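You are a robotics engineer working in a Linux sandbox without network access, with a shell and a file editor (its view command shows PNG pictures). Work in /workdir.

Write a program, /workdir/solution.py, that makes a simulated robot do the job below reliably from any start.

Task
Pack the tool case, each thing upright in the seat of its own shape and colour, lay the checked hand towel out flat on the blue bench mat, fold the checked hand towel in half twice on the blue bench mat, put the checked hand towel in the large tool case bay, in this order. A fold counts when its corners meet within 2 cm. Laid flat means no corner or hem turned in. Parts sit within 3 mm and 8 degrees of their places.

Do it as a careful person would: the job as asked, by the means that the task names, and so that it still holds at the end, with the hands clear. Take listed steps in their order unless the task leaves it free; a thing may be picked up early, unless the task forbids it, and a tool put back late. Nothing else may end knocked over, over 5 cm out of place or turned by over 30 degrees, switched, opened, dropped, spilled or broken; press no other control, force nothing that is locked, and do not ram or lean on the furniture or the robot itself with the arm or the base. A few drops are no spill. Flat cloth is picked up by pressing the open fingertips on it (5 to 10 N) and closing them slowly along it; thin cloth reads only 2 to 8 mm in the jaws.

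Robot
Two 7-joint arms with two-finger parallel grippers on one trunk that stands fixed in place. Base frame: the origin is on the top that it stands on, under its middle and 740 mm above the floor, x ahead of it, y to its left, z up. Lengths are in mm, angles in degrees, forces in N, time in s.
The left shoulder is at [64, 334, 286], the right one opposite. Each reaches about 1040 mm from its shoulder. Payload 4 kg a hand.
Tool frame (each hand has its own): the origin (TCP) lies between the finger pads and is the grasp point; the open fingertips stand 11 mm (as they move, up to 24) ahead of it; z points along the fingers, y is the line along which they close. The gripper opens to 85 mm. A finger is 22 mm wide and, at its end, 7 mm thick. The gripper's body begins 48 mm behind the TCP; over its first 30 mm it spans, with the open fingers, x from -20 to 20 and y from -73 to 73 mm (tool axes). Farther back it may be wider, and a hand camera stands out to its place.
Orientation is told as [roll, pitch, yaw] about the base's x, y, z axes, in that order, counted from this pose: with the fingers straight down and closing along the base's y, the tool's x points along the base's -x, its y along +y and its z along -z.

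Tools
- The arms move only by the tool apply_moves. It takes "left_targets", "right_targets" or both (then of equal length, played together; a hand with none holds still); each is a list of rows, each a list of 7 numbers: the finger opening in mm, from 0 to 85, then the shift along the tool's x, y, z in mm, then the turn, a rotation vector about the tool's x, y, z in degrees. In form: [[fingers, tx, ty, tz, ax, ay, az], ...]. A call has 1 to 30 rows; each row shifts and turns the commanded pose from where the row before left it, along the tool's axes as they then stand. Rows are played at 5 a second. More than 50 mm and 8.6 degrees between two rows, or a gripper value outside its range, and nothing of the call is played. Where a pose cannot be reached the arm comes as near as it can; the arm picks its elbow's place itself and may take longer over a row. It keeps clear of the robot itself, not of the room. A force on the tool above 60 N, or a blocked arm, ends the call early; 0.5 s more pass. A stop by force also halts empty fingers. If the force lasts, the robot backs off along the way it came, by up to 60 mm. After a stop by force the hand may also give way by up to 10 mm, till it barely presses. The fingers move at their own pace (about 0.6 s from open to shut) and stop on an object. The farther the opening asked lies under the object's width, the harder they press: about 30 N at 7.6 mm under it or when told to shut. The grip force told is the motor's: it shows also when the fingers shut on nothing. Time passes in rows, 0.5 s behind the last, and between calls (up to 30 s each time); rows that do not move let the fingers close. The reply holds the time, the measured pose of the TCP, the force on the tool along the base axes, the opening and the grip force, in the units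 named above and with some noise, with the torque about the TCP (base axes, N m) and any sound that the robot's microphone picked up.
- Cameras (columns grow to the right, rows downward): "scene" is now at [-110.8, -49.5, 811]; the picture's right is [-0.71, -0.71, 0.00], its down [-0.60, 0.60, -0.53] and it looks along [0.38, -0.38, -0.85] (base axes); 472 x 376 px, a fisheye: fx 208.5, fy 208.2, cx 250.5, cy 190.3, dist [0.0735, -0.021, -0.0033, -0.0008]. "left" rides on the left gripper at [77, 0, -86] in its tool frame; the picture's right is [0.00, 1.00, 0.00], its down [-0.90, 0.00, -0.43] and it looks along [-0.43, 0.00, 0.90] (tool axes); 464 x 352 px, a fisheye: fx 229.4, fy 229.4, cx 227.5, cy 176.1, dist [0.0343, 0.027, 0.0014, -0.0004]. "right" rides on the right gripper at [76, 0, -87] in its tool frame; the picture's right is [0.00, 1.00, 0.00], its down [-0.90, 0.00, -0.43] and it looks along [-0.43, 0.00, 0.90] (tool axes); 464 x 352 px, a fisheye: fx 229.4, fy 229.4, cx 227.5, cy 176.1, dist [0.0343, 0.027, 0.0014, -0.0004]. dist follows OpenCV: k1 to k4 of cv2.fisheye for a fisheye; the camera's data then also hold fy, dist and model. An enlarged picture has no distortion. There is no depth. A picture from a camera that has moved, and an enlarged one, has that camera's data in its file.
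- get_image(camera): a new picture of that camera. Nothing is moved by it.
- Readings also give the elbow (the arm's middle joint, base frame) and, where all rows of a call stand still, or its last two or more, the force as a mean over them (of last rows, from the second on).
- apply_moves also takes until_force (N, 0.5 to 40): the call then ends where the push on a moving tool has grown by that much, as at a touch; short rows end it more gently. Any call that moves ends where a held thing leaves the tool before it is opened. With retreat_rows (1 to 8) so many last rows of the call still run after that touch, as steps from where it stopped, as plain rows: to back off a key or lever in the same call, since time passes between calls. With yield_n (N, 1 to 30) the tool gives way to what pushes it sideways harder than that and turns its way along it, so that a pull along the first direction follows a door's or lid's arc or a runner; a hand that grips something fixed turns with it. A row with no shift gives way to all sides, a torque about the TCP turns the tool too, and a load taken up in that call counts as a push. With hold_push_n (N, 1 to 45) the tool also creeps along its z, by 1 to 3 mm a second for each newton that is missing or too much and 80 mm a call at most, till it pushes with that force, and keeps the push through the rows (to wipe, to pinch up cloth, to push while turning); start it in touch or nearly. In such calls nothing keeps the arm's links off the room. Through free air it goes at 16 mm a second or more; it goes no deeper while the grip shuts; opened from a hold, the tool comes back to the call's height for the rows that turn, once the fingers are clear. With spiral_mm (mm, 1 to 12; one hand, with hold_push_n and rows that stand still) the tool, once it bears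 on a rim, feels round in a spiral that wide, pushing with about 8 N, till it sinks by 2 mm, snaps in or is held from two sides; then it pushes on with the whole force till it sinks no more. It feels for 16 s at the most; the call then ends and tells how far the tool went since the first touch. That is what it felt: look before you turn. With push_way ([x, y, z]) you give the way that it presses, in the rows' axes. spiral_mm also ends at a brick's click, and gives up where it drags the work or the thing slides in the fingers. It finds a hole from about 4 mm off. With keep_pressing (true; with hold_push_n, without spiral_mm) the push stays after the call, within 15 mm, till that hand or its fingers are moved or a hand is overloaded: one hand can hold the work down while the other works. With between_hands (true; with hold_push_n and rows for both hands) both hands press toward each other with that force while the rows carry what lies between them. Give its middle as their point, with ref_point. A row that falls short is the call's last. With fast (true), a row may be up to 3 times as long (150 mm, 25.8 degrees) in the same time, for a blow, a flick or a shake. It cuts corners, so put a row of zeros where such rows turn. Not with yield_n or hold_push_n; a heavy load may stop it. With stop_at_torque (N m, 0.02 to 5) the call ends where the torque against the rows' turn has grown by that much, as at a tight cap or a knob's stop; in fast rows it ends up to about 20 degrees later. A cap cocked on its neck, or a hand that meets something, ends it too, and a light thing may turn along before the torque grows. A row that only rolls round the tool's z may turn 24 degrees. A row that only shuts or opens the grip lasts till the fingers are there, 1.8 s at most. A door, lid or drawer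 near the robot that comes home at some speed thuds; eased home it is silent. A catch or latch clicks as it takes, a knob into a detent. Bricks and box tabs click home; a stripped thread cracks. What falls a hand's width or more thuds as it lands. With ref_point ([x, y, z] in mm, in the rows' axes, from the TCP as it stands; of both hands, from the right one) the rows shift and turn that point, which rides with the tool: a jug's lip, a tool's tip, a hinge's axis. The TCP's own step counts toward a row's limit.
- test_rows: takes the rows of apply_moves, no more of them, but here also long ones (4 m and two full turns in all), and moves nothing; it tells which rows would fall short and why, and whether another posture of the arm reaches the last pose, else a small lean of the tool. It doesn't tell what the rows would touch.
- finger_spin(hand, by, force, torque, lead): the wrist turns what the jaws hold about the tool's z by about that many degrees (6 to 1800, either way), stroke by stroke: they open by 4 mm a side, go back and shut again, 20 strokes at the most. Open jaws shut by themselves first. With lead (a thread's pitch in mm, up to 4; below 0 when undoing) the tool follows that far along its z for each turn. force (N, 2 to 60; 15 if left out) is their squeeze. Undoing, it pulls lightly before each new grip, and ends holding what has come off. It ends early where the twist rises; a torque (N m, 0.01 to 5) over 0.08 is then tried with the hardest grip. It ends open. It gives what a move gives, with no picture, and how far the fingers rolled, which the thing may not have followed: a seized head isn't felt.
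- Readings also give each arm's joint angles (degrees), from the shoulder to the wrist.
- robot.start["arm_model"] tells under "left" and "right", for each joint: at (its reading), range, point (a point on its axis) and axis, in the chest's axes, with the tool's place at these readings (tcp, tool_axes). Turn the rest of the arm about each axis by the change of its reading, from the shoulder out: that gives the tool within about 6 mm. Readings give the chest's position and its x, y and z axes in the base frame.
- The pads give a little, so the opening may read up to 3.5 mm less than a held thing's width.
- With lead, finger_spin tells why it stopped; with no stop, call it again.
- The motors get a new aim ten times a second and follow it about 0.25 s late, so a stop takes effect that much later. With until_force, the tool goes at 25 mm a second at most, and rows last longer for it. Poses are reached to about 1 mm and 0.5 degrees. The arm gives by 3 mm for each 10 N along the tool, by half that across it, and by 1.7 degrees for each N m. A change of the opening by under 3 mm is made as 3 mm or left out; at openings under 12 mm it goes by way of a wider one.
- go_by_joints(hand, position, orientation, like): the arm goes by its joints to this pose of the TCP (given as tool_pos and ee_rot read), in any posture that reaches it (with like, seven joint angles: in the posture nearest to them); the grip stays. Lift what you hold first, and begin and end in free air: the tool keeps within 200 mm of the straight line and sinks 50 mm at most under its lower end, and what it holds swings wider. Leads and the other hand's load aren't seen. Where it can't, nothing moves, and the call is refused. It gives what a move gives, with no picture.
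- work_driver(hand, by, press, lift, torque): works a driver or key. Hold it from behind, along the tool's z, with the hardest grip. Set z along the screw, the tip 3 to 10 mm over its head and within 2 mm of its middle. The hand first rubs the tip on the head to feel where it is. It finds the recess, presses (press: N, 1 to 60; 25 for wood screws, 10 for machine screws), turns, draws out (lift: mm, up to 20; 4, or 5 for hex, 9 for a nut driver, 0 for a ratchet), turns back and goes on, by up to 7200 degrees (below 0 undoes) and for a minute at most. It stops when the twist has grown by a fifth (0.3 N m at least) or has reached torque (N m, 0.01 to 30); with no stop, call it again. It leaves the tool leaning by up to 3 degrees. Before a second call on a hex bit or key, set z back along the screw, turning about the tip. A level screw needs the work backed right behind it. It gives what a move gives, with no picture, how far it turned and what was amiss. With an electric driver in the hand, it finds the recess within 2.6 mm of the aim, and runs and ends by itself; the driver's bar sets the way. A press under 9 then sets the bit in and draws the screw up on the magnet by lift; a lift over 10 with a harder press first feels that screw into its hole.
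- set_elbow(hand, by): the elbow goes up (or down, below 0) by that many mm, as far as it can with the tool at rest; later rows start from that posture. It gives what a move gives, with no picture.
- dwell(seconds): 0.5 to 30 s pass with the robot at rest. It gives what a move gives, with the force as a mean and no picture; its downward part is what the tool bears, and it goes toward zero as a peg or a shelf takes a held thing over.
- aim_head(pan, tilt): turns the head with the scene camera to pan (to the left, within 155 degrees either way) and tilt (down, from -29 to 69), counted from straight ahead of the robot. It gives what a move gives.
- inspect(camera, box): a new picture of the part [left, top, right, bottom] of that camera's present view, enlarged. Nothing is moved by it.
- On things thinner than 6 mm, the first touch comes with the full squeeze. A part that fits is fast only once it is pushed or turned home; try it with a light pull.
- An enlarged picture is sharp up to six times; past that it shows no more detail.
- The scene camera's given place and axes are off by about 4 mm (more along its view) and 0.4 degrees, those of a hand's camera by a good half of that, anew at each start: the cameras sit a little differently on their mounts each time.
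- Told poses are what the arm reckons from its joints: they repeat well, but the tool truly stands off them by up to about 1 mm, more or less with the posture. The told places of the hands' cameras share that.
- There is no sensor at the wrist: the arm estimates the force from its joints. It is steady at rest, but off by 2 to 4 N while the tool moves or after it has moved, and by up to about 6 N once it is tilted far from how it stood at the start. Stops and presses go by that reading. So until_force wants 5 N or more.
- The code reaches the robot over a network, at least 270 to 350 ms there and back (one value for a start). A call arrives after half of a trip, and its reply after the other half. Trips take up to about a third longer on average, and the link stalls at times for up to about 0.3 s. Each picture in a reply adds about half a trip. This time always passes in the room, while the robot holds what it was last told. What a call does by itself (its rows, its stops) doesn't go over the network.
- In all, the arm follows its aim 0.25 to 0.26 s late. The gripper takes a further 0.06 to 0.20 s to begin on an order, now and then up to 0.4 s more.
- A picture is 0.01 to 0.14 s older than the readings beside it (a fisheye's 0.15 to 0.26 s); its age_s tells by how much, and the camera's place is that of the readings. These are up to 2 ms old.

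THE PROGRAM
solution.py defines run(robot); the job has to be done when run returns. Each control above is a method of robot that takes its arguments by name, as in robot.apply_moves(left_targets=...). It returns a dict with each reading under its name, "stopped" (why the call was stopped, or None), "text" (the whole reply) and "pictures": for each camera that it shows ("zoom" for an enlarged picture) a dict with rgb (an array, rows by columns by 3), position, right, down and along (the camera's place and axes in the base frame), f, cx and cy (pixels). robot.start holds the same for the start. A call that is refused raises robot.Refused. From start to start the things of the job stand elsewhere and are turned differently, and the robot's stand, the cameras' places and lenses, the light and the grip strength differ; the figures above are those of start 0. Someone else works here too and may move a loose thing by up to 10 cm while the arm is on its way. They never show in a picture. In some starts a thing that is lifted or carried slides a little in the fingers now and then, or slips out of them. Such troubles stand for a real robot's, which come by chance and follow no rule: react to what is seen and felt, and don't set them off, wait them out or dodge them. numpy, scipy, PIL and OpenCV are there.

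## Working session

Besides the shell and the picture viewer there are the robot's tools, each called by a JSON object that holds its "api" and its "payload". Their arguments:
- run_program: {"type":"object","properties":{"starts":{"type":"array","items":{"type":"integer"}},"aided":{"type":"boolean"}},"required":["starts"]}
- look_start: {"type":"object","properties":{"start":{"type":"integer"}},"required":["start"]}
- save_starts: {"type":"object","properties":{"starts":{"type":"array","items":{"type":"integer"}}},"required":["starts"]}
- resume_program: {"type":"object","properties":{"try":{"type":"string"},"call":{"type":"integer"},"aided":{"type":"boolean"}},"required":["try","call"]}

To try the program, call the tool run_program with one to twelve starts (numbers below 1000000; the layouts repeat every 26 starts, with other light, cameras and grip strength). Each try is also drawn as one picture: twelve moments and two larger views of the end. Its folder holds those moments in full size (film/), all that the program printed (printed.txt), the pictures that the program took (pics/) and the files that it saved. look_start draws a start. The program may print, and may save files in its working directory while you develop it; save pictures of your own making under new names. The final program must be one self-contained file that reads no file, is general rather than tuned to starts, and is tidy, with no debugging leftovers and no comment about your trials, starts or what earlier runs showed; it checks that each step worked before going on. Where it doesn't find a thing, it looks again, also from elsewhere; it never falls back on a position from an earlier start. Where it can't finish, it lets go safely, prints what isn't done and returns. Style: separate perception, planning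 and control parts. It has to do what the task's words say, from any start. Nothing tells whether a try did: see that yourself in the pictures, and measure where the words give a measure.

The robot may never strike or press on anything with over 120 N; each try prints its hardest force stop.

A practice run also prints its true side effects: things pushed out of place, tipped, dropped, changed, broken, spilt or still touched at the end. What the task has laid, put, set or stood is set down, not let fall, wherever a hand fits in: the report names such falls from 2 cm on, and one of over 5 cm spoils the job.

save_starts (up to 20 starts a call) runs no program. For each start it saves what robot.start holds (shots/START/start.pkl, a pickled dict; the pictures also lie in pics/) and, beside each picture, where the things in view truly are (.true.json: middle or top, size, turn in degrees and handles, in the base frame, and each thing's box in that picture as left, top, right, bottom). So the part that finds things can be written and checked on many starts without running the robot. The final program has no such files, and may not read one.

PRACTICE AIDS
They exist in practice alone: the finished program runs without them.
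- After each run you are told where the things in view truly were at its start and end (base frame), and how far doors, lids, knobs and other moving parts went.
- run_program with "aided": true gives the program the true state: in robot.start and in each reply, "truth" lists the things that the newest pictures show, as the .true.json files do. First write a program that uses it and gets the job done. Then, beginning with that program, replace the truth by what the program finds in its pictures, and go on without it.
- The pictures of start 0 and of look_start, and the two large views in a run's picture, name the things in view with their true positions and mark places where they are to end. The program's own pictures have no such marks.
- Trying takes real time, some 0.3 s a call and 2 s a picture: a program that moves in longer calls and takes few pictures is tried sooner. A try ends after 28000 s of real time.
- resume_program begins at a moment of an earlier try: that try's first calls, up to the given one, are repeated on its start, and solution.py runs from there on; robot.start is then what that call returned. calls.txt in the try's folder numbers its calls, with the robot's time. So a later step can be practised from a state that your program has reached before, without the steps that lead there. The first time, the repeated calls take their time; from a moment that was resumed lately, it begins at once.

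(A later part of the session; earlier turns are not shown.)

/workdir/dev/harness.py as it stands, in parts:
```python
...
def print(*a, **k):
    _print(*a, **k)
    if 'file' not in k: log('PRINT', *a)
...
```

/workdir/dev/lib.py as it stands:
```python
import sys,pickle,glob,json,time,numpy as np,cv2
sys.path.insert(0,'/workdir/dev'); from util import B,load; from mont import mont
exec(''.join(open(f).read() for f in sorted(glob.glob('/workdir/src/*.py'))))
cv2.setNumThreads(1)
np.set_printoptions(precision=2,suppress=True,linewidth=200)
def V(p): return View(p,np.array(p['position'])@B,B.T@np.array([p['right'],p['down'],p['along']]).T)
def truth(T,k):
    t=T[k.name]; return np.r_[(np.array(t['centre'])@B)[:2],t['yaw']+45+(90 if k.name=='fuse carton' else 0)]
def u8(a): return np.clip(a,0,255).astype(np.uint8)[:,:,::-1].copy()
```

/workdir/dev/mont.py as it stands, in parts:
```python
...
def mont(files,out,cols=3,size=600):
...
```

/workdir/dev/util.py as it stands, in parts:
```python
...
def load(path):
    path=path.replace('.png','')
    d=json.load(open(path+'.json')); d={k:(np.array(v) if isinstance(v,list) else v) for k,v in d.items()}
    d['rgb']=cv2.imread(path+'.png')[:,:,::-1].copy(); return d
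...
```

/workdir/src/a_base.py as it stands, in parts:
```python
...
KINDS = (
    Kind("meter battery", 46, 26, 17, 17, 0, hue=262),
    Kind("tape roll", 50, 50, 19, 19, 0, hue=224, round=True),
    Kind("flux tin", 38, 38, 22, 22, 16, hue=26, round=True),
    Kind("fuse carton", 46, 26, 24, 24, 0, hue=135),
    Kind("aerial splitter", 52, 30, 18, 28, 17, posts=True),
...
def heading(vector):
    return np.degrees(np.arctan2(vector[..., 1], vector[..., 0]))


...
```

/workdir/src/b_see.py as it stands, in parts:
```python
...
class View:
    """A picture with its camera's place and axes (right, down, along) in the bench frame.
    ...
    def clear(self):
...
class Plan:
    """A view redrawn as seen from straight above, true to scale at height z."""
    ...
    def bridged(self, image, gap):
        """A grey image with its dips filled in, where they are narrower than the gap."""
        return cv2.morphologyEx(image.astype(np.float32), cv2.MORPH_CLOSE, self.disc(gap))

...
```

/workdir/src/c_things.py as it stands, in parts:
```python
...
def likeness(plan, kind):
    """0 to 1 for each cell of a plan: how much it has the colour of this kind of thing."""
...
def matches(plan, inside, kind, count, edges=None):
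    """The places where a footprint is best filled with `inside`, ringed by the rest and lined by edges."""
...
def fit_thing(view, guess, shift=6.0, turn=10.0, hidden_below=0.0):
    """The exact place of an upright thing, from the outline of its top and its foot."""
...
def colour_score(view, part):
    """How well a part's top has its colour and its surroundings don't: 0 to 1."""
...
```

```bash
cd /workdir; head -c 9000 runs/016_start6/log.txt | cut -c1-330; echo ......; grep -n "battery\|carton" runs/016_start6/log.txt | cut -c1-220 | sed -n 8,24p
```

```text
[0|1|c1] view find_mat<<module> scene
[0|1|c1]   find_large bench mat [ 338. -262.] yaw 135.0 foot 0.0 s0.97
[0|1|c1]   fit_thing bench mat [ 340.8 -263.9] yaw 135.1 foot 0.0 s0.48
[8|8|c3] go_to_look<find_case r [727.2 -21.3 330.9 270.2   0.2   0.1  85. ] e[-0.5 -0.   0.9  0.2] w85.1 gf0.1 F[ 0.1 -0.6  1.3] j[-38, 25, -22, 71, 9, 85, 62] 
[8|10|c4] view find_case<<module> right
[8|10|c4]   find_large tool case [837.1  22.2] yaw 0.0 foot 0.0 s0.69 TRUE [840.1  14.2  18.   -0.1   0. ] err [-3.  8.] 0.1
[8|10|c4]   find_seats [('battery', [895.9, -12.1], 0.39), ('roll', [961.5, 33.1], 0.33), ('tin', [967.4, -28.7], 0.32), ('carton', [971.6, 98.5], 0.36), ('splitter', [898.1, 32.6], 0.47), ('reel', [967.5, -77.6], 0.32), ('finder', [905.3, 93.1], 0.32), ('adaptor', [897.6, -67.2], 0.46)]
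[11|13|c6] go_to_look<find_case r [933.2   7.7 150.  269.6  -0.1   0.   85. ] e[ 0.1 -1.3  0.  -0.4] w85.1 gf0.1 F[-0.6  1.8  2.1] j[-32, 64, -16, 30, 14, 87, 68] 
[11|14|c7] view find_case<<module> right
[11|15|c7]   find_seats [('battery', [896.0, -12.8], 0.56), ('roll', [964.6, 32.0], 0.47), ('tin', [967.1, -28.8], 0.49), ('carton', [973.0, 99.3], 0.51), ('splitter', [898.3, 32.3], 0.56), ('reel', [966.5, -77.1], 0.45), ('finder', [903.9, 93.5], 0.51), ('adaptor', [897.8, -67.9], 0.55)]
[15|17|c9] go_to_look<find_case r [907.4  68.4 108.7 190.2  -0.2  -0.1  85. ] e[-0.7 -0.6 -1.3  0.2] w85.1 gf0.0 F[-1.8 -0.4  0.1] j[-24, 63, -5, 37, 5, 80, -14] 
[15|19|c10] view find_case<<module> right
[15|19|c10]   find_seats [('roll', [966.2, 30.5], 0.51), ('carton', [974.6, 97.5], 0.54), ('splitter', [900.2, 30.7], 0.55), ('finder', [905.7, 91.7], 0.5)]
[18|21|c12] go_to_look<find_case r [908.5 -50.4 111.  169.8   0.1   0.2  85. ] e[ 0.4  0.6  1.  -0.2] w85.1 gf0.0 F[-2.   1.3  2.3] j[-33, 56, -2, 52, 1, 72, -23] 
[18|22|c13] view find_case<<module> right
[18|22|c13]   find_seats [('battery', [898.2, -15.1], 0.51), ('tin', [969.3, -29.1], 0.53), ('reel', [969.1, -77.8], 0.54), ('adaptor', [900.2, -68.2], 0.58)]
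[22|25|c15] go_to_look<find_case r [932.5   9.1 149.4  90.1   0.   -0.1  85. ] e[-0.6  0.2 -0.6  0.1] w85.1 gf0.0 F[-1.8  0.6  1.7] j[-24, 62, 14, 32, -13, 87, -103] 
[22|26|c16] view find_case<<module> right
[22|27|c16]   find_seats [('battery', [896.5, -17.9], 0.49), ('roll', [964.7, 29.2], 0.46), ('tin', [967.3, -31.9], 0.5), ('carton', [973.4, 95.7], 0.45), ('splitter', [898.8, 29.2], 0.59), ('reel', [966.9, -80.6], 0.52), ('finder', [904.3, 89.8], 0.43), ('adaptor', [898.3, -71.0], 0.56)]
[22|27|c16]   mount_error ([0.82, 1.1, 3.57, -0.01, -0.11, -0.19], [('battery', [896.7, -15.7]), ('roll', [964.0, 30.5]), ('tin', [966.8, -29.6]), ('carton', [972.5, 96.6]), ('splitter', [898.9, 30.5]), ('reel', [966.5, -77.6]), ('finder', [904.3, 90.7]), ('adaptor', [898.6, -68.4])])
[22|27|c16]   fit_thing bench mat [423.1  46.8] yaw -0.5 foot 0.0 s0.41
[22|27|c16]   fit_thing tool case [836.3  15.5] yaw -0.3 foot 0.0 s0.74 TRUE [840.1  14.2  18.   -0.1   0. ] err [-3.8  1.3] -0.2
[26|30|c18] go_to_look<search r [ 929.2 -191.   199.9  179.9    0.     0.2   85. ] e[-0.2 -0.3 -0.1 -0.1] w85.1 gf0.1 F[-1.6 -0.4 -0.3] j[-45, 54, -1, 40, 1, 86, 0] 
[26|31|c19] view search<<module> right
[26|32|c19]   find_part meter battery [ 858.5 -192.2] yaw 54.8 foot 0.0 s0.56 TRUE [ 858.1 -195.1    9.    55.9    0. ] err [0.4 2.8] -1.1
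[26|32|c19]   find_part power adaptor [ 976.3 -187.8] yaw 14.4 foot 0.0 s0.84 TRUE [ 976.9 -188.2   23.    14.9    0. ] err [-0.6  0.5] -0.5
[30|35|c21] go_to_look<search r [ 764.7 -189.6  201.2  179.9    0.1   -0.2   85. ] e[ 0.2 -0.3  1.2 -0.1] w85.1 gf0.1 F[-1.   0.1 -0.9] j[-47, 30, -3, 87, 2, 63, -2] 
[30|36|c22] view search<<module> right
[30|36|c22]   find_part meter battery [ 856.5 -193.9] yaw 55.4 foot 0.0 s0.74 TRUE [ 858.1 -195.1    9.    55.9    0. ] err [-1.6  1.2] -0.5
[30|36|c22]   find_part fuse carton [ 777.5 -166.5] yaw 64.6 foot 0.0 s0.70 TRUE [ 778.3 -167.4   12.    64.9    0. ] err [-0.7  0.9] -0.4
[30|36|c22]   find_part aerial splitter [ 700.8 -212.2] yaw 52.9 foot 0.0 s0.74 TRUE [ 701.8 -213.9   14.  -127.1    0. ] err [-1.1  1.7] 0.0
[33|39|c24] go_to_look<search r [ 599.5 -188.8  199.3  179.9    0.1   -0.2   85. ] e[ 0.1 -1.  -0.7 -0.1] w85.1 gf0.0 F[-0.9 -0.2  0.8] j[-48, 10, -4, 117, 1, 52, -2] 
[33|40|c25] view search<<module> right
[33|40|c25]   find_part tape roll [ 600.4 -223. ] yaw 0.0 foot 0.0 s0.75 TRUE [ 602.1 -224.4   10.   186.9    0. ] err [-1.7  1.4] -6.9
[33|40|c25]   find_part flux tin [ 610.2 -154.3] yaw 0.0 foot 0.0 s0.81 TRUE [ 610.7 -155.1   11.  -103.1    0. ] err [-0.5  0.8] -76.9
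[33|40|c25]   find_part solder reel [ 529.8 -205.5] yaw 0.0 foot 0.0 s0.78 TRUE [ 530.7 -206.6   15.  -101.1    0. ] err [-0.9  1.1] -78.9
[33|40|c25]   find_part aerial splitter [ 699.8 -213.3] yaw 53.0 foot 0.0 s0.77 TRUE [ 701.8 -213.9   14.  -127.1    0. ] err [-2.   0.7] 0.1
[33|41|c25]   find_part power adaptor [ 547.4 -231.4] yaw 1.9 foot 0.0 s0.52 TRUE [ 976.9 -188.2   23.    14.9    0. ] err [-429.5  -43.2] -13.0
[36|43|c27] go_to_look<search r [ 433.6 -186.5  200.4  180.4    0.1    0.1   85. ] e[-0.8 -0.2  0.4  0.4] w85.1 gf0.1 F[-0.1  2.2  0.5] j[-50, -13, -5, 139, -2, 54, 2] 
[36|44|c28] view search<<module> right
[36|44|c28]   find_part solder reel [ 529.  -205.9] yaw 0.0 foot 0.0 s0.80 TRUE [ 530.7 -206.6   15.  -101.1    0. ] err [-1.7  0.7] -78.9
[36|44|c28]   find_part signal finder [ 417.3 -195.9] yaw 160.5 foot 0.0 s0.71 TRUE [ 418.3 -197.2   17.   160.9    0. ] err [-1.   1.3] -0.4
[36|47|c29]   plan meter battery grip [ 856.5 -193.9   30.5  235.4   -0.    -0.    40. ] -> [896.7 -15.7  35.5 179.7  -0.    0.   20. ] cost 0.1/0.4 seated True
[42|50|c30] approach<pack r [ 856.6 -195.2  113.3  235.2   -0.4    0.3   85. ] e[ 0.  -1.3 -2.2 -0.2] w85.1 gf0.1 F[-0.3  1.7  2.2] j[-50, 48, -9, 71, 8, 62, 51] 
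[42|51|c31] view approach<pack right
[45|53|c33] go_to_look<search r [ 856.9 -193.5  200.3  179.7    0.3   -0.    85. ] e[ 0.4  0.5  0.3 -0.3] w85.1 gf0.1 F[-1.4 -0.3 -0.1] j[-44, 41, 3, 66, -2, 73, 2] 
[45|54|c34] view search<approach right
[45|54|c34]   find_part meter battery [ 856.8 -193.6] yaw 56.1 foot 0.0 s0.57 TRUE [ 858.1 -195.1    9.    55.9    0. ] err [-1.3  1.4] 0.1
[47|56|c36] go_to_look<search r [ 928.7 -190.5  199.8  180.4   -0.2   -0.4   85. ] e[-0.7  0.2 -0.2  0.4] w85.1 gf0.0 F[-0.4  0.6  0.1] j[-44, 54, 4, 40, -2, 86, 2] 
[47|56|c37] view search<approach right
[47|57|c37]   find_part meter battery [ 858.5 -192.2] yaw 54.8 foot 0.0 s0.56 TRUE [ 858.1 -195.1    9.    55.9    0. ] err [0.4 2.9] -1.1
[49|58|c39] go_to_look<search r [ 764.2 -188.5  200.3  179.9    0.1    0.1   85. ] e[-0.2  0.8  0.3 -0.1] w85.1 gf0.1 F[ 0.1 -0.1  2.1] j[-43, 30, 3, 87, -2, 63, 1] 
[49|59|c40] view search<approach right
[49|59|c40]   find_part meter battery [ 856.8 -194.1] yaw 55.6 foot 0.0 s0.74 TRUE [ 858.1 -195.1    9.    55.9    0. ] err [-1.3  1. ] -0.3
[49|60|c41]   plan meter battery grip [ 856.8 -194.1   30.5  235.6   -0.    -0.    40. ] -> [896.7 -15.7  35.5 179.7  -0.    0.   20. ] cost 0.1/0.4 seated True
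[53|62|c42] approach<pack r [ 857.6 -194.5  116.1  235.6   -0.3    0.1   85. ] e[ 0.8 -0.4  0.6  0. ] w85.1 gf0.0 F[-1.6  1.8 -0.1] j[-50, 47, -10, 71, 8, 62, 51] 
[53|63|c43] view approach<pack right
[56|65|c45] go_to_look<search r [ 856.1 -194.   199.7  180.1    0.5    0.    85. ] e[-0.7  0.1 -0.3  0.1] w85.1 gf0.1 F[-0.8  1.1  0.8] j[-43, 41, 4, 66, -3, 72, 2] 
[56|66|c46] view search<approach right
[56|66|c46]   find_part meter battery [ 857.2 -193.6] yaw 56.1 foot 0.0 s0.57 TRUE [ 858.1 -195.1    9.    55.9    0. ] err [-1.   1.5] 0.2
[58|68|c48] go_to_look<search r [ 929.6 -190.7  199.8  179.7   -0.3    0.1   85. ] e[ 0.2  0.  -0.2 -0.3] w85.1 gf0.1 F[-1.1 -0.8 -0.6] j[-44, 54, 5, 40, -4, 86, 1] 
[58|68|c49] view search<approach right
[58|68|c49]   find_part meter battery [ 858.9 -192.3] yaw 54.9 foot 0.0 s0.56 TRUE [ 858.1 -195.1    9.    55.9    0. ] err [0.8 2.8] -1.1
[61|71|c51] go_to_look<search r [ 764.2 -189.8  199.2  180.3    0.1    0.1   85. ] e[-0.2 -0.5 -0.8  0.3] w85.1 gf0.0 F[-1.   1.1  0.6] j[-44, 30, 2, 87, -1, 63, 1] 
[61|72|c52] view search<approach right
[61|72|c52]   find_part meter battery [ 856.6 -193.7] yaw 55.7 foot 0.0 s0.75 TRUE [ 858.1 -195.1    9.    55.9    0. ] err [-1.5  1.3] -0.2
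[61|72|c53]   plan meter battery grip [ 856.6 -193.7   30.5  235.7   -0.    -0.    40. ] -> [896.7 -15.7  35.5 179.7  -0.    0.   20. ] cost 0.1/0.4 seated True
[64|74|c54] approach<pack r [ 857.6 -194.1  116.2  235.6   -0.3   -0.1   85. ] e[ 1.  -0.4  0.7 -0.1] w85.1 gf0.1 F[-3.8  0.  -0.1] j[-50, 47, -10, 71, 9, 62, 50] 
[64|75|c55] view approach<pack right
[67|76|c57] go_to_look<search r [ 855.4 -194.2  200.   179.8    0.5   -0.    85. ] e[-1.2 -0.4  0.  -0.2] w85.1 gf0.2 F[-0.8  1.2  0.3] j[-44, 41, 4, 66, -2, 72, 2] 
[67|77|c58] view search<approach right
[67|78|c58]   find_part meter battery [ 857.  -193.6] yaw 56.2 foot 0.0 s0.57 TRUE [ 858.1 -195.1    9.    55.9    0. ] err [-1.
......
29:[30|36|c22]   find_part meter battery [ 856.5 -193.9] yaw 55.4 foot 0.0 s0.74 TRUE [ 858.1 -195.1    9.    55.9    0. ] err [-1.6  1.2] -0.5
30:[30|36|c22]   find_part fuse carton [ 777.5 -166.5] yaw 64.6 foot 0.0 s0.70 TRUE [ 778.3 -167.4   12.    64.9    0. ] err [-0.7  0.9] -0.4
43:[36|47|c29]   plan meter battery grip [ 856.5 -193.9   30.5  235.4   -0.    -0.    40. ] -> [896.7 -15.7  35.5 179.7  -0.    0.   20. ] cost 0.1/0.4 seated True
48:[45|54|c34]   find_part meter battery [ 856.8 -193.6] yaw 56.1 foot 0.0 s0.57 TRUE [ 858.1 -195.1    9.    55.9    0. ] err [-1.3  1.4] 0.1
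51:[47|57|c37]   find_part meter battery [ 858.5 -192.2] yaw 54.8 foot 0.0 s0.56 TRUE [ 858.1 -195.1    9.    55.9    0. ] err [0.4 2.9] -1.1
54:[49|59|c40]   find_part meter battery [ 856.8 -194.1] yaw 55.6 foot 0.0 s0.74 TRUE [ 858.1 -195.1    9.    55.9    0. ] err [-1.3  1. ] -0.3
55:[49|60|c41]   plan meter battery grip [ 856.8 -194.1   30.5  235.6   -0.    -0.    40. ] -> [896.7 -15.7  35.5 179.7  -0.    0.   20. ] cost 0.1/0.4 seated True
60:[56|66|c46]   find_part meter battery [ 857.2 -193.6] yaw 56.1 foot 0.0 s0.57 TRUE [ 858.1 -195.1    9.    55.9    0. ] err [-1.   1.5] 0.2
63:[58|68|c49]   find_part meter battery [ 858.9 -192.3] yaw 54.9 foot 0.0 s0.56 TRUE [ 858.1 -195.1    9.    55.9    0. ] err [0.8 2.8] -1.1
66:[61|72|c52]   find_part meter battery [ 856.6 -193.7] yaw 55.7 foot 0.0 s0.75 TRUE [ 858.1 -195.1    9.    55.9    0. ] err [-1.5  1.3] -0.2
67:[61|72|c53]   plan meter battery grip [ 856.6 -193.7   30.5  235.7   -0.    -0.    40. ] -> [896.7 -15.7  35.5 179.7  -0.    0.   20. ] cost 0.1/0.4 seated True
72:[67|78|c58]   find_part meter battery [ 857.  -193.6] yaw 56.2 foot 0.0 s0.57 TRUE [ 858.1 -195.1    9.    55.9    0. ] err [-1.2  1.4] 0.3
75:[69|80|c61]   find_part meter battery [ 858.1 -192.3] yaw 55.7 foot 0.0 s0.56 TRUE [ 858.1 -195.1    9.    55.9    0. ] err [-0.   2.8] -0.2
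78:[72|82|c64]   find_part meter battery [ 856.8 -193.9] yaw 55.4 foot 0.0 s0.74 TRUE [ 858.1 -195.1    9.    55.9    0. ] err [-1.3  1.2] -0.5
79:[72|83|c65]   plan meter battery grip [ 856.8 -193.9   30.5  235.4   -0.    -0.    40. ] -> [896.7 -15.7  35.5 179.7  -0.    0.   20. ] cost 0.1/0.4 seated True
84:[78|89|c70]   find_part meter battery [ 857.1 -193.5] yaw 55.8 foot 0.0 s0.57 TRUE [ 858.1 -195.1    9.    55.9    0. ] err [-1.   1.6] -0.1
87:[80|91|c73]   find_part meter battery [ 858.  -192.2] yaw 55.8 foot 0.0 s0.57 TRUE [ 858.1 -195.1    9.    55.9    0. ] err [-0.1  2.9] -0.1
```

```bash
cd /workdir; cat >> dev/lib.py <<'E'
def LV(f):
    d=pickle.load(open(f,'rb')); d['view']=View(d['picture'],d['position'],d['axes'],d['solids']); return d
def TR(d,name):
    t=d['truth'].get(name); F=d['frame']
    if not t: return None
    if 'own_corners' in t: return np.array(t['own_corners'])@F
    return np.r_[np.array(t['centre'])@F,t['yaw']-heading(F[:2,0])+(90 if name=='fuse carton' else 0),t['tilt']]
E
cat > dev/t5.py <<'E'
from lib import *
ims=[]
for f,k in (('runs/016_start6/views/0031.pkl',KINDS[0]),('runs/016_start6/views/0034.pkl',KINDS[0])):
    d=LV(f); v=d['view']; t=TR(d,k.name); pl=Plan(v,t[:2],116,k.body,2.)
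    like=likeness(pl,k); br=pl.bridged(like,.75*k.width)
    ims+=[u8(v.rgb*(.5+.5*v.clear[...,None])),u8(pl.rgb),u8(np.dstack([like]*3)*255),u8(np.dstack([br]*3)*255)]
    for m in matches(pl,br,k,3): p=fit_thing(v,m,8,12); print(m.at,m.yaw,m.score,colour_score(v,m),p.at,p.score,colour_score(v,p),t)
mont(ims,'view/a.png',4,400)
E
python3 dev/t5.py; grep -A3 "^.*check<pack\|set_down<" runs/016_start2/log.txt | grep -v "^--" | cut -c1-260 | sed -n 1,44p
```

```text
[ 858.12 -193.09] 60.0 0.3011133670806885 0.39092606 [ 857.9  -192.97] 0.5462798815980849 0.41604686 [ 858.12 -195.09    9.     55.91    0.  ]
[ 858.12 -193.09] 60.0 0.5632675290107727 0.685839 [ 856.82 -193.67] 0.46681152807510573 0.68895817 [ 858.12 -195.09    9.     55.91    0.  ]
[104|115|c82] set_down<pack r [900.4  -9.3  47.4 270.1   0.4   0.2  40. ] e[ 0.7  0.7  0.  -0. ] w46.0 gf22.4 F[ 0.6 -1.3  0.3] j[-44, 66, -41, 55, 40, 70, 54] 
[105|116|c83] settle<set_down r [899.2 -10.7  47.8 270.1  -0.2   0.3  40. ] e[-0.5 -0.7  0.4 -0. ] w46.0 gf22.6 F[-0.6 -0.7 -0.5] j[-44, 66, -41, 55, 39, 70, 55] 
[106|117|c84] settle<set_down r [900.3  -9.6  47.  270.1  -0.3  -0.2  40. ] e[ 0.6  0.4 -0.4 -0. ] w46.0 gf22.5 F[-1.6 -0.2 -1.7] j[-44, 67, -41, 54, 39, 71, 55] 
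[107|118|c85] settle<set_down r [899.3 -10.3  48.6 270.1   0.3  -0.3  40. ] e[-0.4 -0.3  1.2 -0. ] w46.0 gf21.9 F[ 0.7 -0.4 -1.3] j[-44, 66, -41, 55, 40, 70, 54] 
[110|121|c86] set_down<pack r [899.9 -10.3  43.  270.1   0.2   0.1  40. ] e[ 0.2 -0.3 10.1 -0. ] w46.0 gf22.7 F[ 1.1 -0.8 -0.6] j[-44, 66, -40, 55, 39, 69, 54] stopped in row 9 (right hand): the force on the tool changed by as much as was asked; the commanded 
[117|130|c87] set_down<pack r [897.1 -10.   35.6 270.1  -0.3   0.3  40. ] e[-2.8  0.3 -7.4  0. ] w46.0 gf21.5 F[-0.7 -1.8 -0.2] j[-44, 67, -40, 56, 39, 69, 55] stopped in row 3 (right hand): it sank and bears again, or is held from two sides; the commanded pos
[119|133|c88] set_down<pack r [896.9 -10.2  79.8 270.1  -0.3   0.4  52. ] e[-0.2 -0.2 -0.8  0. ] w52.0 gf0.0 F[ 0.9 -0.2 -1.6] j[-44, 64, -40, 54, 37, 73, 56] 
[121|134|c89] check<pack r [899.9 -10.1 118.9 270.1   0.1   0.2  85. ] e[ 0.2 -0.1  0.5 -0. ] w85.2 gf0.1 F[ 0.5 -0.1 -0.5] j[-44, 61, -41, 51, 36, 78, 57] 
[121|134|c90] view check<pack right
[121|134|c90]   fit_thing meter battery [897.8 -12. ] yaw 0.6 foot 5.0 s0.55 TRUE [896.7 -11.8  14.    0.4   0. ] err [ 1.1 -0.3] 0.2
[121|136|c91]   plan tape roll grip [ 823.1 -207.4   29.2  180.    10.    -0.    64. ] -> [964.   37.1  34.2 180.   10.   -0.   44. ] cost 0.1/0.2 seated True
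[126|139|c92] approach<pack r [ 808.6 -206.5  114.   179.9    9.8   -0.2   85. ] e[ 0.2  0.9  1.1 -0.1] w85.2 gf0.0 F[-1.  -1.6 -0.9] j[-62, 38, -22, 96, 21, 41, -16] 
[141|154|c103] set_down<pack r [963.6  35.6  47.8 179.9  10.    0.2  44. ] e[-0.2  1.3 -0.4 -0.1] w49.5 gf17.9 F[ 1.  -0.3 -1.6] j[-32, 66, -17, 47, 22, 60, -29] 
[142|155|c104] settle<set_down r [963.7  34.4  47.9 180.   10.    0.2  44. ] e[-0.1  0.1 -0.3  0. ] w49.5 gf17.7 F[-0.6  1.  -1.2] j[-32, 65, -17, 47, 22, 60, -29] 
[145|159|c105] set_down<pack r [963.8  35.2  38.7 179.9  10.2  -0.   44. ] e[-0.   1.   5.  -0.1] w49.5 gf17.3 F[0.6 0.6 0.7] j[-32, 66, -17, 48, 22, 59, -29] stopped in row 9 (right hand): the force on the tool changed by as much as was asked; the commanded p
[156|177|c106] set_down<pack r [963.2  34.7  36.2 179.9   9.    0.1  44. ] e[-0.6 -0.5 -2.5  0. ] w49.5 gf18.2 F[0.2 0.5 2.4] j[-32, 67, -16, 46, 21, 61, -28] stopped in row 3 (right hand): it sank and bears again, or is held from two sides; the commanded pose
[159|180|c107] set_down<pack r [962.3  34.5  80.8 179.9   9.    0.1  56. ] e[-0.9 -0.2 -0.4  0. ] w56.8 gf0.1 F[-0.1 -0.6 -2. ] j[-32, 64, -16, 44, 20, 66, -27] 
[160|181|c108] check<pack r [949.2  34.5 118.5 179.8  10.2   0.2  85. ] e[ 0.1  0.2  0.6 -0.2] w85.2 gf0.0 F[-0.9 -0.1  0.2] j[-32, 59, -16, 49, 19, 65, -28] 
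[160|182|c109] view check<pack right
[160|182|c109]   fit_thing tape roll [967.1  33.8] yaw 0.2 foot 5.0 s0.65 TRUE [965.7  35.4  15.  -51.6   0. ] err [ 1.5 -1.6] 51.8
[160|184|c110]   plan flux tin grip [ 421.5 -148.3   30.6  210.   -27.7  -16.    52. ] -> [582.5  12.   33.6 210.  -27.7 -16.   32. ] cost 1.2/4.2 seated False
[165|187|c111] approach<pack r [ 460.7 -127.8  103.5  210.1  -27.8  -16.    85. ] e[ 0.2 -2.   0.8  0.1] w85.2 gf0.0 F[-1.1 -1.1 -1.7] j[-42, 34, -28, 122, 17, 61, -14] 
[177|200|c120] set_down<pack r [582.8  11.7  47.5 209.9 -27.7 -15.8  32. ] e[ 0.3 -0.3 -0.1 -0.1] w38.0 gf19.2 F[-0.9 -0.8 -0.6] j[-28, 54, -25, 88, 16, 74, -18] 
[178|201|c121] settle<set_down r [582.5  11.6  47.7 209.9 -27.5 -15.7  32. ] e[ 0.  -0.4  0.1 -0.1] w38.0 gf19.6 F[-1.3 -1.6  1.2] j[-28, 54, -25, 89, 16, 74, -18] 
[179|202|c122] settle<set_down r [581.6  11.6  48.8 209.8 -27.7 -16.2  32. ] e[-0.9 -0.4  1.2 -0.2] w38.0 gf19.4 F[-2.  -0.2  0.3] j[-28, 54, -25, 88, 16, 74, -18] 
[180|203|c123] settle<set_down r [582.6  11.9  47.2 210.4 -27.8 -16.   32. ] e[ 0.1 -0.1 -0.4  0.4] w38.0 gf19.5 F[-0.8 -0.1 -1. ] j[-28, 54, -25, 88, 16, 74, -18] 
[183|206|c124] set_down<pack r [583.1  12.6  34.2 209.9 -27.9 -15.8  32. ] e[ 0.6  0.6  1.1 -0.1] w38.0 gf19.9 F[-1.3 -0.2  2.7] j[-28, 56, -25, 88, 16, 73, -18] 
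[186|208|c125] set_down<pack r [582.1  12.4  78.2 209.9 -27.9 -15.8  44. ] e[-1.  -0.1 -1.   0. ] w43.5 gf0.2 F[-1.1 -0.8 -1.7] j[-29, 52, -27, 88, 15, 78, -18] 
[186|209|c126]   plan fuse carton grip [ 776.6 -140.3   28.4  278.3    0.    -0.    60. ] -> [485.8   8.   31.4 270.    0.   -0.   40. ] cost 0.5/3.7 seated False
[190|212|c127] approach<pack r [ 777.5 -140.   113.7  278.5    0.2   -0.1   85. ] e[0.9 0.3 0.3 0.2] w85.2 gf0.0 F[ 1.1  0.  -0.6] j[-67, 47, -47, 90, 39, 60, 62] 
[190|213|c128] view approach<pack right
[258|284|c182] set_down<pack r [900.7  33.9  49.  180.1  -0.2   0.2  24. ] e[-0.3 -0.2 -0.2 -0. ] w30.0 gf21.8 F[ 0.  -0.7 -1.9] j[-33, 64, -19, 50, 18, 68, -28] 
[259|285|c183] settle<set_down r [900.7  33.9  48.9 180.1  -0.2   0.2  24. ] e[-0.3 -0.2 -0.3 -0. ] w30.0 gf22.0 F[-0.4 -0.1 -1.6] j[-33, 64, -19, 50, 18, 68, -28] 
[260|286|c184] settle<set_down r [901.7  34.   49.7 180.6   0.2  -0.4  24. ] e[ 0.7 -0.1  0.5  0.5] w30.0 gf22.3 F[ 0.1 -0.1 -1.1] j[-32, 64, -18, 50, 18, 68, -28] 
[261|287|c185] settle<set_down r [900.3  34.2  49.1 180.1  -0.2   0.2  24. ] e[-0.7  0.1 -0.1 -0. ] w30.0 gf22.4 F[ 0.  -0.6  0.4] j[-33, 64, -19, 50, 18, 68, -28] 
[264|290|c186] set_down<pack r [901.5  34.4  37.5 180.   -0.1   0.1  24. ] e[ 0.5  0.3  2.8 -0.1] w30.0 gf22.2 F[-3.  -0.4  4.3] j[-32, 65, -18, 50, 18, 67, -28] 
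[266|292|c187] set_down<pack r [901.3  34.9  79.7 180.1  -0.1   0.1  36. ] e[-0.3  0.4 -2.8  0.1] w36.0 gf0.0 F[ 0.1  0.1 -1.2] j[-32, 62, -18, 48, 17, 72, -27] 
[268|293|c188] check<pack r [901.3  33.7 120.1 180.    0.4   0.1  85. ] e[ 0.3 -0.4 -0.1 -0.1] w85.2 gf0.0 F[-0.8  0.1 -1.3] j[-32, 59, -18, 46, 16, 76, -27] 
[268|294|c189] view check<pack right
[268|294|c189]   fit_thing aerial splitter [897.9  33.5] yaw 0.4 foot 5.0 s0.78 TRUE [899.2  34.9  19.    0.4   0. ] err [-1.3 -1.4] 0.0
[268|294|c189] PRINT aerial splitter: it doesn't sit in its seat
[269|295|c190] let_go<<module> r [901.3  33.7 119.9 180.    0.4   0.   85. ] e[ 0.1 -0.1 -0.2 -0. ] w85.2 gf0.0 F[-0.9  0.3 -1.5] j[-32, 59, -18, 46, 16, 76, -27] 
[290|315|c204] set_down<pack r [966.6 -25.3  50.1 179.8  10.   -0.   32. ] e[-0.4  0.3  0.2 -0.2] w37.2 gf18.2 F[-1.3  0.8 -0.7] j[-38, 63, -20, 52, 24, 58, -26] 
[291|316|c205] settle<set_down r [966.5 -25.4  50.2 179.8  10.    0.1  32. ] e[-0.4  0.3  0.3 -0.2] w37.2 gf18.1 F[-1.3  0.7 -0.9] j[-38, 63, -20, 52, 24, 58, -26] 
```

View /workdir/view/a.png

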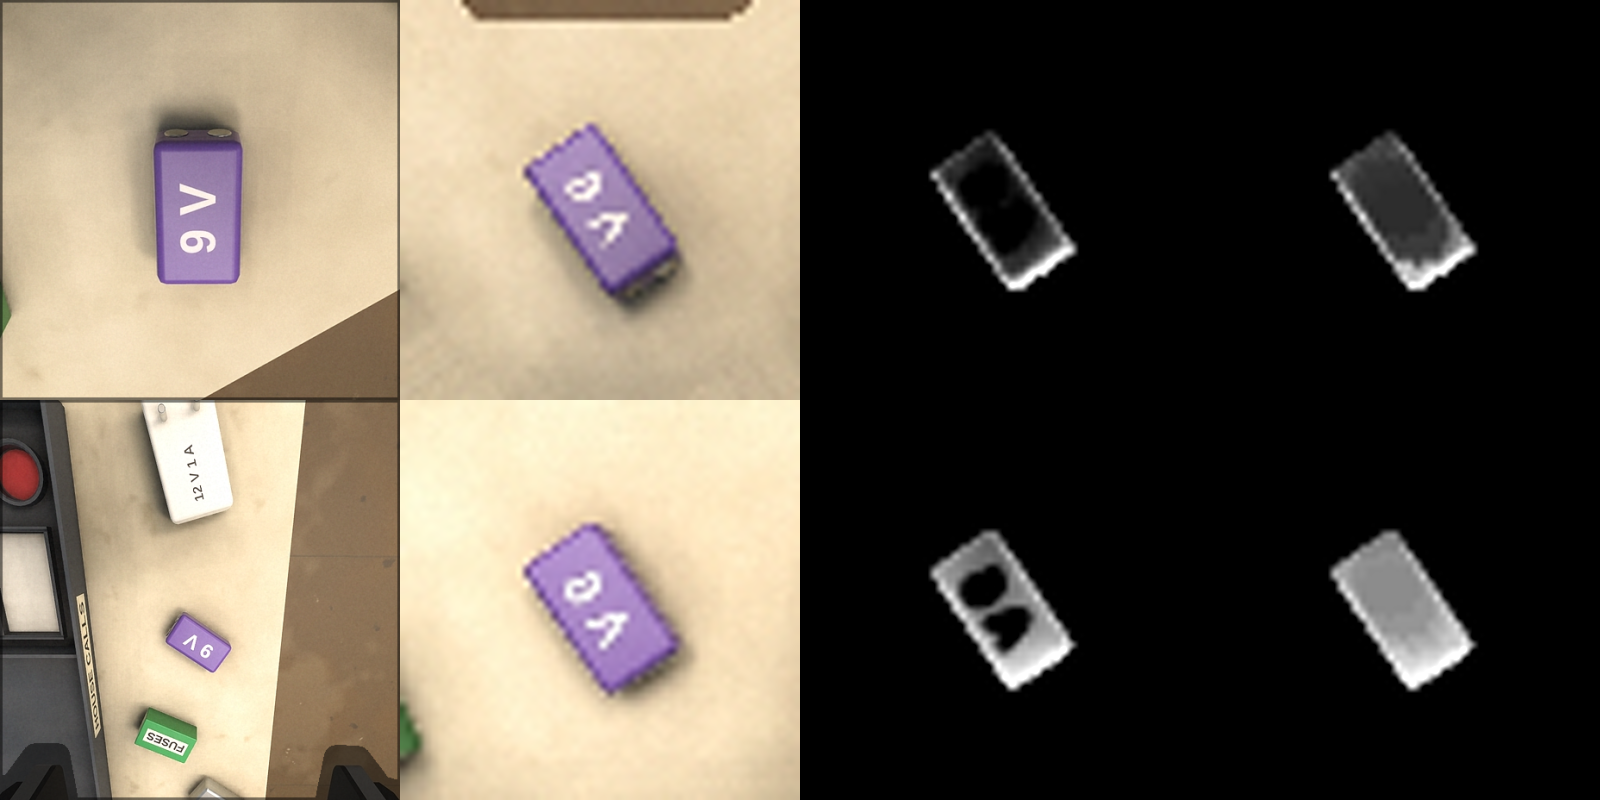

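```bash
cd /workdir; grep -n "mount_error\|fit_seat\|held exp\|fit_thing\|PRINT" runs/016_start2/log.txt | cut -c1-200 | grep -v "stay in" | head -48; grep -m1 "stopped in row 9" runs/016_start2/log.txt | cut -c150-;  grep -m1 "it sank" runs/016_start2/log.txt | cut -c150-
```

```text
3:[0|1|c1]   fit_thing bench mat [ 335.6 -276.1] yaw 134.6 foot 0.0 s0.48
20:[22|26|c16]   mount_error ([-0.44, -0.73, 2.56, -0.0, -0.28, 0.07], [('battery', [899.4, -9.8]), ('roll', [966.3, 37.1]), ('tin', [969.7, -22.8]), ('carton', [973.7, 103.0]), ('splitter', [901.2, 3
21:[22|27|c16]   fit_thing bench mat [425.8  47.9] yaw 0.1 foot 0.0 s0.37
22:[22|27|c16]   fit_thing tool case [838.9  20.7] yaw 0.2 foot 0.0 s0.68 TRUE [839.9  21.7  18.    0.4   0. ] err [-1.  -1.1] -0.2
85:[101|111|c80]    held expected meter battery [899.6 -68.8] yaw 179.9 foot 54.8 s0.00 TRUE [900.  -71.1  63.   -0.6   0. ] err [-0.4  2.3] 0.5
86:[101|111|c80]   fit_thing meter battery [901.2 -68.6] yaw 179.2 foot 54.8 s0.21 TRUE [900.  -71.1  63.   -0.6   0. ] err [1.2 2.5] -0.3
88:[101|113|c81]   fit_seat meter battery [899.7 -10. ] yaw 0.1 foot 5.0 s0.53 TRUE [900.  -71.1  63.   -0.6   0. ] err [-0.3 61.1] 0.7
98:[121|134|c90]   fit_thing meter battery [897.8 -12. ] yaw 0.6 foot 5.0 s0.55 TRUE [896.7 -11.8  14.    0.4   0. ] err [ 1.1 -0.3] 0.2
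111:[138|151|c101]    held expected tape roll [905.6  36.2] yaw 0.0 foot 46.0 s0.00 TRUE [904.8  37.8  56.  -52.6   0. ] err [ 0.7 -1.6] 52.6
112:[138|151|c101]   fit_thing tape roll [906.1  35.8] yaw 0.0 foot 46.0 s0.44 TRUE [904.8  37.8  56.  -52.6   0. ] err [ 1.2 -2. ] 52.6
114:[138|152|c102]   fit_seat tape roll [966.1  34.3] yaw 0.2 foot 5.0 s0.39 TRUE [904.1  37.1  56.  -52.6   0. ] err [61.9 -2.8] 52.8
122:[160|182|c109]   fit_thing tape roll [967.1  33.8] yaw 0.2 foot 5.0 s0.65 TRUE [965.7  35.4  15.  -51.6   0. ] err [ 1.5 -1.6] 51.8
197:[255|280|c180]    held expected aerial splitter [838.9  36.9] yaw 180.1 foot 46.1 s0.00 TRUE [836.3  36.6  60.   -0.6   0. ] err [2.7 0.3] 0.7
198:[255|280|c180]   fit_thing aerial splitter [836.6  45.3] yaw 177.8 foot 46.1 s0.40 TRUE [836.3  36.6  60.   -0.6   0. ] err [0.4 8.8] -1.7
200:[255|282|c181]   fit_seat aerial splitter [901.   34.1] yaw 0.2 foot 5.0 s0.48 TRUE [836.3  36.6  60.   -0.6   0. ] err [64.7 -2.5] 0.7
209:[268|294|c189]   fit_thing aerial splitter [897.9  33.5] yaw 0.4 foot 5.0 s0.78 TRUE [899.2  34.9  19.    0.4   0. ] err [-1.3 -1.4] 0.0
210:[268|294|c189] PRINT aerial splitter: it doesn't sit in its seat
225:[287|312|c202]    held expected flux tin [914.3 -22.4] yaw 0.2 foot 46.3 s0.00 TRUE [913.1 -22.3  58.  -57.6   0. ] err [ 1.3 -0.2] 57.8
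226:[287|312|c202]   fit_thing flux tin [914.7 -25. ] yaw 0.2 foot 46.3 s0.34 TRUE [913.1 -22.3  58.  -57.6   0. ] err [ 1.6 -2.7] 57.8
228:[287|313|c203]   fit_seat flux tin [969.5 -25.7] yaw 0.2 foot 5.0 s0.46 TRUE [913.1 -22.3  58.  -57.6   0. ] err [56.4 -3.4] 57.8
238:[317|357|c212]   fit_thing flux tin [959.9 -22.5] yaw 0.2 foot 5.0 s0.71 TRUE [958.3 -20.5  16.  -53.6   0. ] err [ 1.6 -2. ] 53.8
239:[317|357|c212] PRINT flux tin: it doesn't sit in its seat
253:[338|378|c224]    held expected solder reel [968.2 -19. ] yaw -74.5 foot 46.4 s0.00 TRUE [968.2 -16.2  61.  185.4   0. ] err [ 0.1 -2.8] -79.9
254:[338|378|c224]   fit_thing solder reel [969.1 -20.2] yaw -74.5 foot 46.4 s0.29 TRUE [968.2 -16.2  61.  185.4   0. ] err [ 0.9 -4. ] -79.9
256:[338|379|c225]   fit_seat solder reel [959.2 -71.1] yaw 0.2 foot 5.0 s0.50 TRUE [968.2 -16.2  61.  185.4   0. ] err [ -9.  -54.9] -5.2
265:[350|391|c233]   fit_thing solder reel [959.6 -71. ] yaw 0.2 foot 5.0 s0.75 TRUE [958.7 -68.6  20.  184.4   0. ] err [ 1.  -2.4] -4.2
326:[428|463|c291]    held expected power adaptor [830.6 -62.1] yaw 0.0 foot 45.0 s0.00 TRUE [828.5 -62.5  67.    0.4   1. ] err [2.1 0.3] -0.4
327:[428|463|c291]   fit_thing power adaptor [832.3 -65.1] yaw 2.2 foot 45.0 s0.35 TRUE [828.5 -62.5  67.    0.4   1. ] err [ 3.8 -2.6] 1.8
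329:[428|464|c292]   fit_seat power adaptor [892.4 -61.1] yaw -0.4 foot 5.0 s0.46 TRUE [828.5 -62.5  67.    0.4   1. ] err [63.9  1.4] -0.9
338:[440|474|c300]   fit_thing power adaptor [892.  -62.4] yaw -0.6 foot 5.0 s0.87 TRUE [890.  -61.3  28.   -0.6   0. ] err [ 2. -1.] -0.0
351:[453|485|c311]    held expected aerial splitter [838.3  35.4] yaw 0.0 foot 45.6 s0.00 TRUE [835.6  35.9  57.   -0.6   0. ] err [ 2.8 -0.4] 0.6
352:[453|485|c311]   fit_thing aerial splitter [837.2  44.4] yaw -1.7 foot 45.6 s0.41 TRUE [835.6  35.9  57.   -0.6   0. ] err [1.6 8.5] -1.1
354:[453|486|c312]   fit_seat aerial splitter [892.8  37.7] yaw -0.6 foot 5.0 s0.54 TRUE [835.6  35.9  57.   -0.6   0. ] err [57.2  1.8] -0.1
363:[466|495|c320]   fit_thing aerial splitter [889.2  36.9] yaw -0.4 foot 5.0 s0.77 TRUE [890.   38.4  19.   -0.6   0. ] err [-0.7 -1.5] 0.2
364:[466|495|c320] PRINT aerial splitter: it doesn't sit in its seat
443:[565|560|c395]    held expected aerial splitter [839.9  36.7] yaw 0.1 foot 45.3 s0.00 TRUE [837.   37.3  56.    0.4   0. ] err [ 2.9 -0.5] -0.3
444:[565|560|c395]   fit_thing aerial splitter [839.7  45.7] yaw -1.1 foot 45.3 s0.43 TRUE [837.   37.3  56.    0.4   0. ] err [2.7 8.4] -1.5
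446:[565|561|c396]   fit_seat aerial splitter [892.9  37.8] yaw -0.7 foot 5.0 s0.55 TRUE [837.   37.3  56.    0.4   0. ] err [55.9  0.5] -1.1
453:[575|568|c402]   fit_thing aerial splitter [889.4  37.4] yaw -0.2 foot 5.0 s0.77 TRUE [890.7  39.1  19.   -0.6   0. ] err [-1.3 -1.7] 0.3
454:[575|568|c402] PRINT aerial splitter: it doesn't sit in its seat
529:[668|628|c473]    held expected aerial splitter [838.7  36.3] yaw 0.2 foot 45.4 s0.00 TRUE [834.9  35.1  56.    0.4   0. ] err [3.8 1.2] -0.2
530:[668|628|c473]   fit_thing aerial splitter [837.4  44.7] yaw -1.2 foot 45.4 s0.41 TRUE [834.9  35.1  56.    0.4   0. ] err [2.5 9.6] -1.7
532:[668|629|c474]   fit_seat aerial splitter [893.   37.7] yaw -0.6 foot 5.0 s0.54 TRUE [835.6  35.9  56.    0.4   0. ] err [57.5  1.8] -1.1
540:[679|638|c481]   fit_thing aerial splitter [889.   37.2] yaw -0.3 foot 5.0 s0.77 TRUE [890.   38.4  19.   -0.6   0. ] err [-1.  -1.2] 0.3
541:[679|638|c481] PRINT aerial splitter: it doesn't sit in its seat
616:[772|700|c552]    held expected aerial splitter [838.5  36.5] yaw 0.1 foot 44.8 s0.00 TRUE [837.7  36.6  55.    0.4   0. ] err [ 0.8 -0.1] -0.3
617:[772|700|c552]   fit_thing aerial splitter [840.2  45.9] yaw -0.4 foot 44.8 s0.43 TRUE [837.7  36.6  55.    0.4   0. ] err [2.5 9.3] -0.8
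619:[772|701|c553]   fit_seat aerial splitter [892.7  37.8] yaw -0.7 foot 5.0 s0.55 TRUE [837.7  36.6  55.    0.4   0. ] err [55.   1.2] -1.1
9, 69, 54] stopped in row 9 (right hand): the force on the tool changed by as much as was asked; the commanded pose now lies on the row's line, as far along as the tool got stopped in row 9 (right hand): the force on the tool changed by as much as was asked; the commanded pose now lies on the row's line, as far along as the tool got
9, 69, 55] stopped in row 3 (right hand): it sank and bears again, or is held from two sides; the commanded pose is now the measured one the right tool went since the first touch: [-2.2, 2.1, -7.1] stopped in row 3 (right hand): it sank and bears again, or is held from two sides; the commanded pose is now the measured one
```

```bash
cd /workdir; grep -n "fit_seat\|held exp\|fit_thing\|PRINT\|set_down<pack.*stopped" runs/016_start6/log.txt | cut -c1-200 | grep -v "stay in" | head -44
```

```text
3:[0|1|c1]   fit_thing bench mat [ 340.8 -263.9] yaw 135.1 foot 0.0 s0.48
21:[22|27|c16]   fit_thing bench mat [423.1  46.8] yaw -0.5 foot 0.0 s0.41
22:[22|27|c16]   fit_thing tool case [836.3  15.5] yaw -0.3 foot 0.0 s0.74 TRUE [840.1  14.2  18.   -0.1   0. ] err [-3.8  1.3] -0.2
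117:[112|122|c100]    held expected tape roll [904.1  15.3] yaw 0.2 foot 44.9 s0.00 TRUE [905.1  15.6  55.  186.9   1. ] err [-1.  -0.2] -6.7
118:[112|122|c100]   fit_thing tape roll [903.6  15.7] yaw 0.2 foot 44.9 s0.44 TRUE [905.1  15.6  55.  186.9   1. ] err [-1.5  0.1] -6.7
120:[112|124|c101]   fit_seat tape roll [963.7  30.2] yaw -0.3 foot 5.0 s0.44 TRUE [905.1  15.6  54.  186.9   1. ] err [58.6 14.7] -7.2
129:[124|137|c109]   fit_thing tape roll [963.8  30.5] yaw -0.3 foot 5.0 s0.65 TRUE [965.2  30.3  15.  184.9   0. ] err [-1.4  0.2] -5.2
142:[140|153|c120]    held expected flux tin [911.9 -29.7] yaw -0.1 foot 43.2 s0.00 TRUE [ 912.1  -29.7   54.  -103.1    0. ] err [-0.2  0. ] -77.0
143:[140|153|c120]   fit_thing flux tin [911.4 -28.7] yaw -0.1 foot 43.2 s0.34 TRUE [ 912.1  -29.7   54.  -103.1    0. ] err [-0.7  1. ] -77.0
145:[140|154|c121]   fit_seat flux tin [966.7 -29.8] yaw -0.3 foot 5.0 s0.47 TRUE [ 912.1  -29.7   54.  -103.1    0. ] err [54.6 -0.1] -77.2
151:[150|165|c126]   fit_thing flux tin [967.1 -30. ] yaw -0.3 foot 5.0 s0.73 TRUE [ 966.6  -30.5   16.  -102.1    0. ] err [0.6 0.5] -78.2
273:[275|295|c244]    held expected aerial splitter [837.3  31.7] yaw -0.5 foot 43.9 s0.00 TRUE [836.6  31.9  58.  179.9   0. ] err [ 0.7 -0.2] -0.4
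274:[275|295|c244]   fit_thing aerial splitter [834.6  41.8] yaw -2.8 foot 43.9 s0.41 TRUE [836.6  31.9  58.  179.9   0. ] err [-2.   9.9] -2.7
276:[275|296|c245]   fit_seat aerial splitter [899.1  30. ] yaw -0.5 foot 5.0 s0.51 TRUE [837.3  31.2  58.  179.9   0. ] err [61.8 -1.2] -0.4
285:[287|308|c253]   fit_thing aerial splitter [898.7  29.8] yaw -0.1 foot 5.0 s0.79 TRUE [898.8  29.   19.  179.9   0. ] err [-0.   0.8] 0.0
297:[304|323|c263]    held expected solder reel [966.2 -28.4] yaw -15.0 foot 46.0 s0.00 TRUE [ 965.9  -28.4   61.  -116.1    0. ] err [ 0.3 -0. ] -78.9
298:[304|323|c263]   fit_thing solder reel [962.4 -30.6] yaw -15.0 foot 46.0 s0.33 TRUE [ 965.9  -28.4   61.  -116.1    0. ] err [-3.4 -2.3] -78.9
300:[304|324|c264]   fit_seat solder reel [966.2 -78.1] yaw -0.3 foot 5.0 s0.50 TRUE [ 965.9  -28.4   61.  -116.1    0. ] err [  0.3 -49.7] -64.2
309:[316|335|c272]   fit_thing solder reel [965.5 -78.4] yaw -0.3 foot 5.0 s0.77 TRUE [ 966.5  -78.6   20.  -117.1    0. ] err [-1.   0.1] -63.2
321:[330|349|c282]    held expected meter battery [896.7  43.7] yaw -0.6 foot 43.5 s0.00 TRUE [896.7  43.9  52.   -0.1   0. ] err [ 0.1 -0.2] -0.5
322:[330|349|c282]   fit_thing meter battery [896.9  41.9] yaw -0.1 foot 43.5 s0.35 TRUE [896.7  43.9  52.   -0.1   0. ] err [ 0.2 -2. ] 0.0
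324:[330|350|c283]   fit_seat meter battery [896.2 -16.5] yaw -0.3 foot 5.0 s0.55 TRUE [896.7  43.9  52.   -0.1   0. ] err [ -0.5 -60.3] -0.2
333:[343|364|c291]   fit_thing meter battery [895.3 -18.3] yaw 0.1 foot 5.0 s0.57 TRUE [897.3 -17.7  14.   -0.1   0. ] err [-2.  -0.6] 0.2
392:[405|430|c347]    held expected power adaptor [827.8 -68.5] yaw 0.0 foot 46.8 s0.00 TRUE [827.9 -68.5  69.   -0.1   0. ] err [-0.1  0. ] 0.1
393:[405|430|c347]   fit_thing power adaptor [829.4 -70.6] yaw 1.1 foot 46.8 s0.29 TRUE [827.9 -68.5  69.   -0.1   0. ] err [ 1.5 -2.1] 1.2
395:[405|431|c348]   fit_seat power adaptor [898.9 -68.8] yaw -0.1 foot 5.0 s0.51 TRUE [827.9 -68.5  69.   -0.1   0. ] err [71.  -0.3] 0.0
404:[417|443|c356]   fit_thing power adaptor [899.1 -68.4] yaw -0.3 foot 5.0 s0.84 TRUE [899.3 -69.3  28.   -0.1   0. ] err [-0.2  0.9] -0.2
475:[501|513|c423]    held expected signal finder [827.2  91.7] yaw 0.1 foot 43.6 s0.00 TRUE [827.5  92.   61.  179.9   0. ] err [-0.3 -0.4] 0.2
476:[501|513|c423]   fit_thing signal finder [826.9  91.8] yaw 0.1 foot 43.6 s0.37 TRUE [827.5  92.   61.  179.9   0. ] err [-0.6 -0.2] 0.2
478:[501|514|c424]   fit_seat signal finder [903.6  90.2] yaw -0.2 foot 5.0 s0.47 TRUE [827.5  92.   61.  179.9   0. ] err [76.2 -1.9] -0.1
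485:[512|522|c430]   fit_thing signal finder [904.8  90.7] yaw -0.2 foot 5.0 s0.73 TRUE [903.8  90.5  22.  179.9   0. ] err [1.  0.1] -0.2
678:[709|664|c618] PRINT left ['fuse carton']
```

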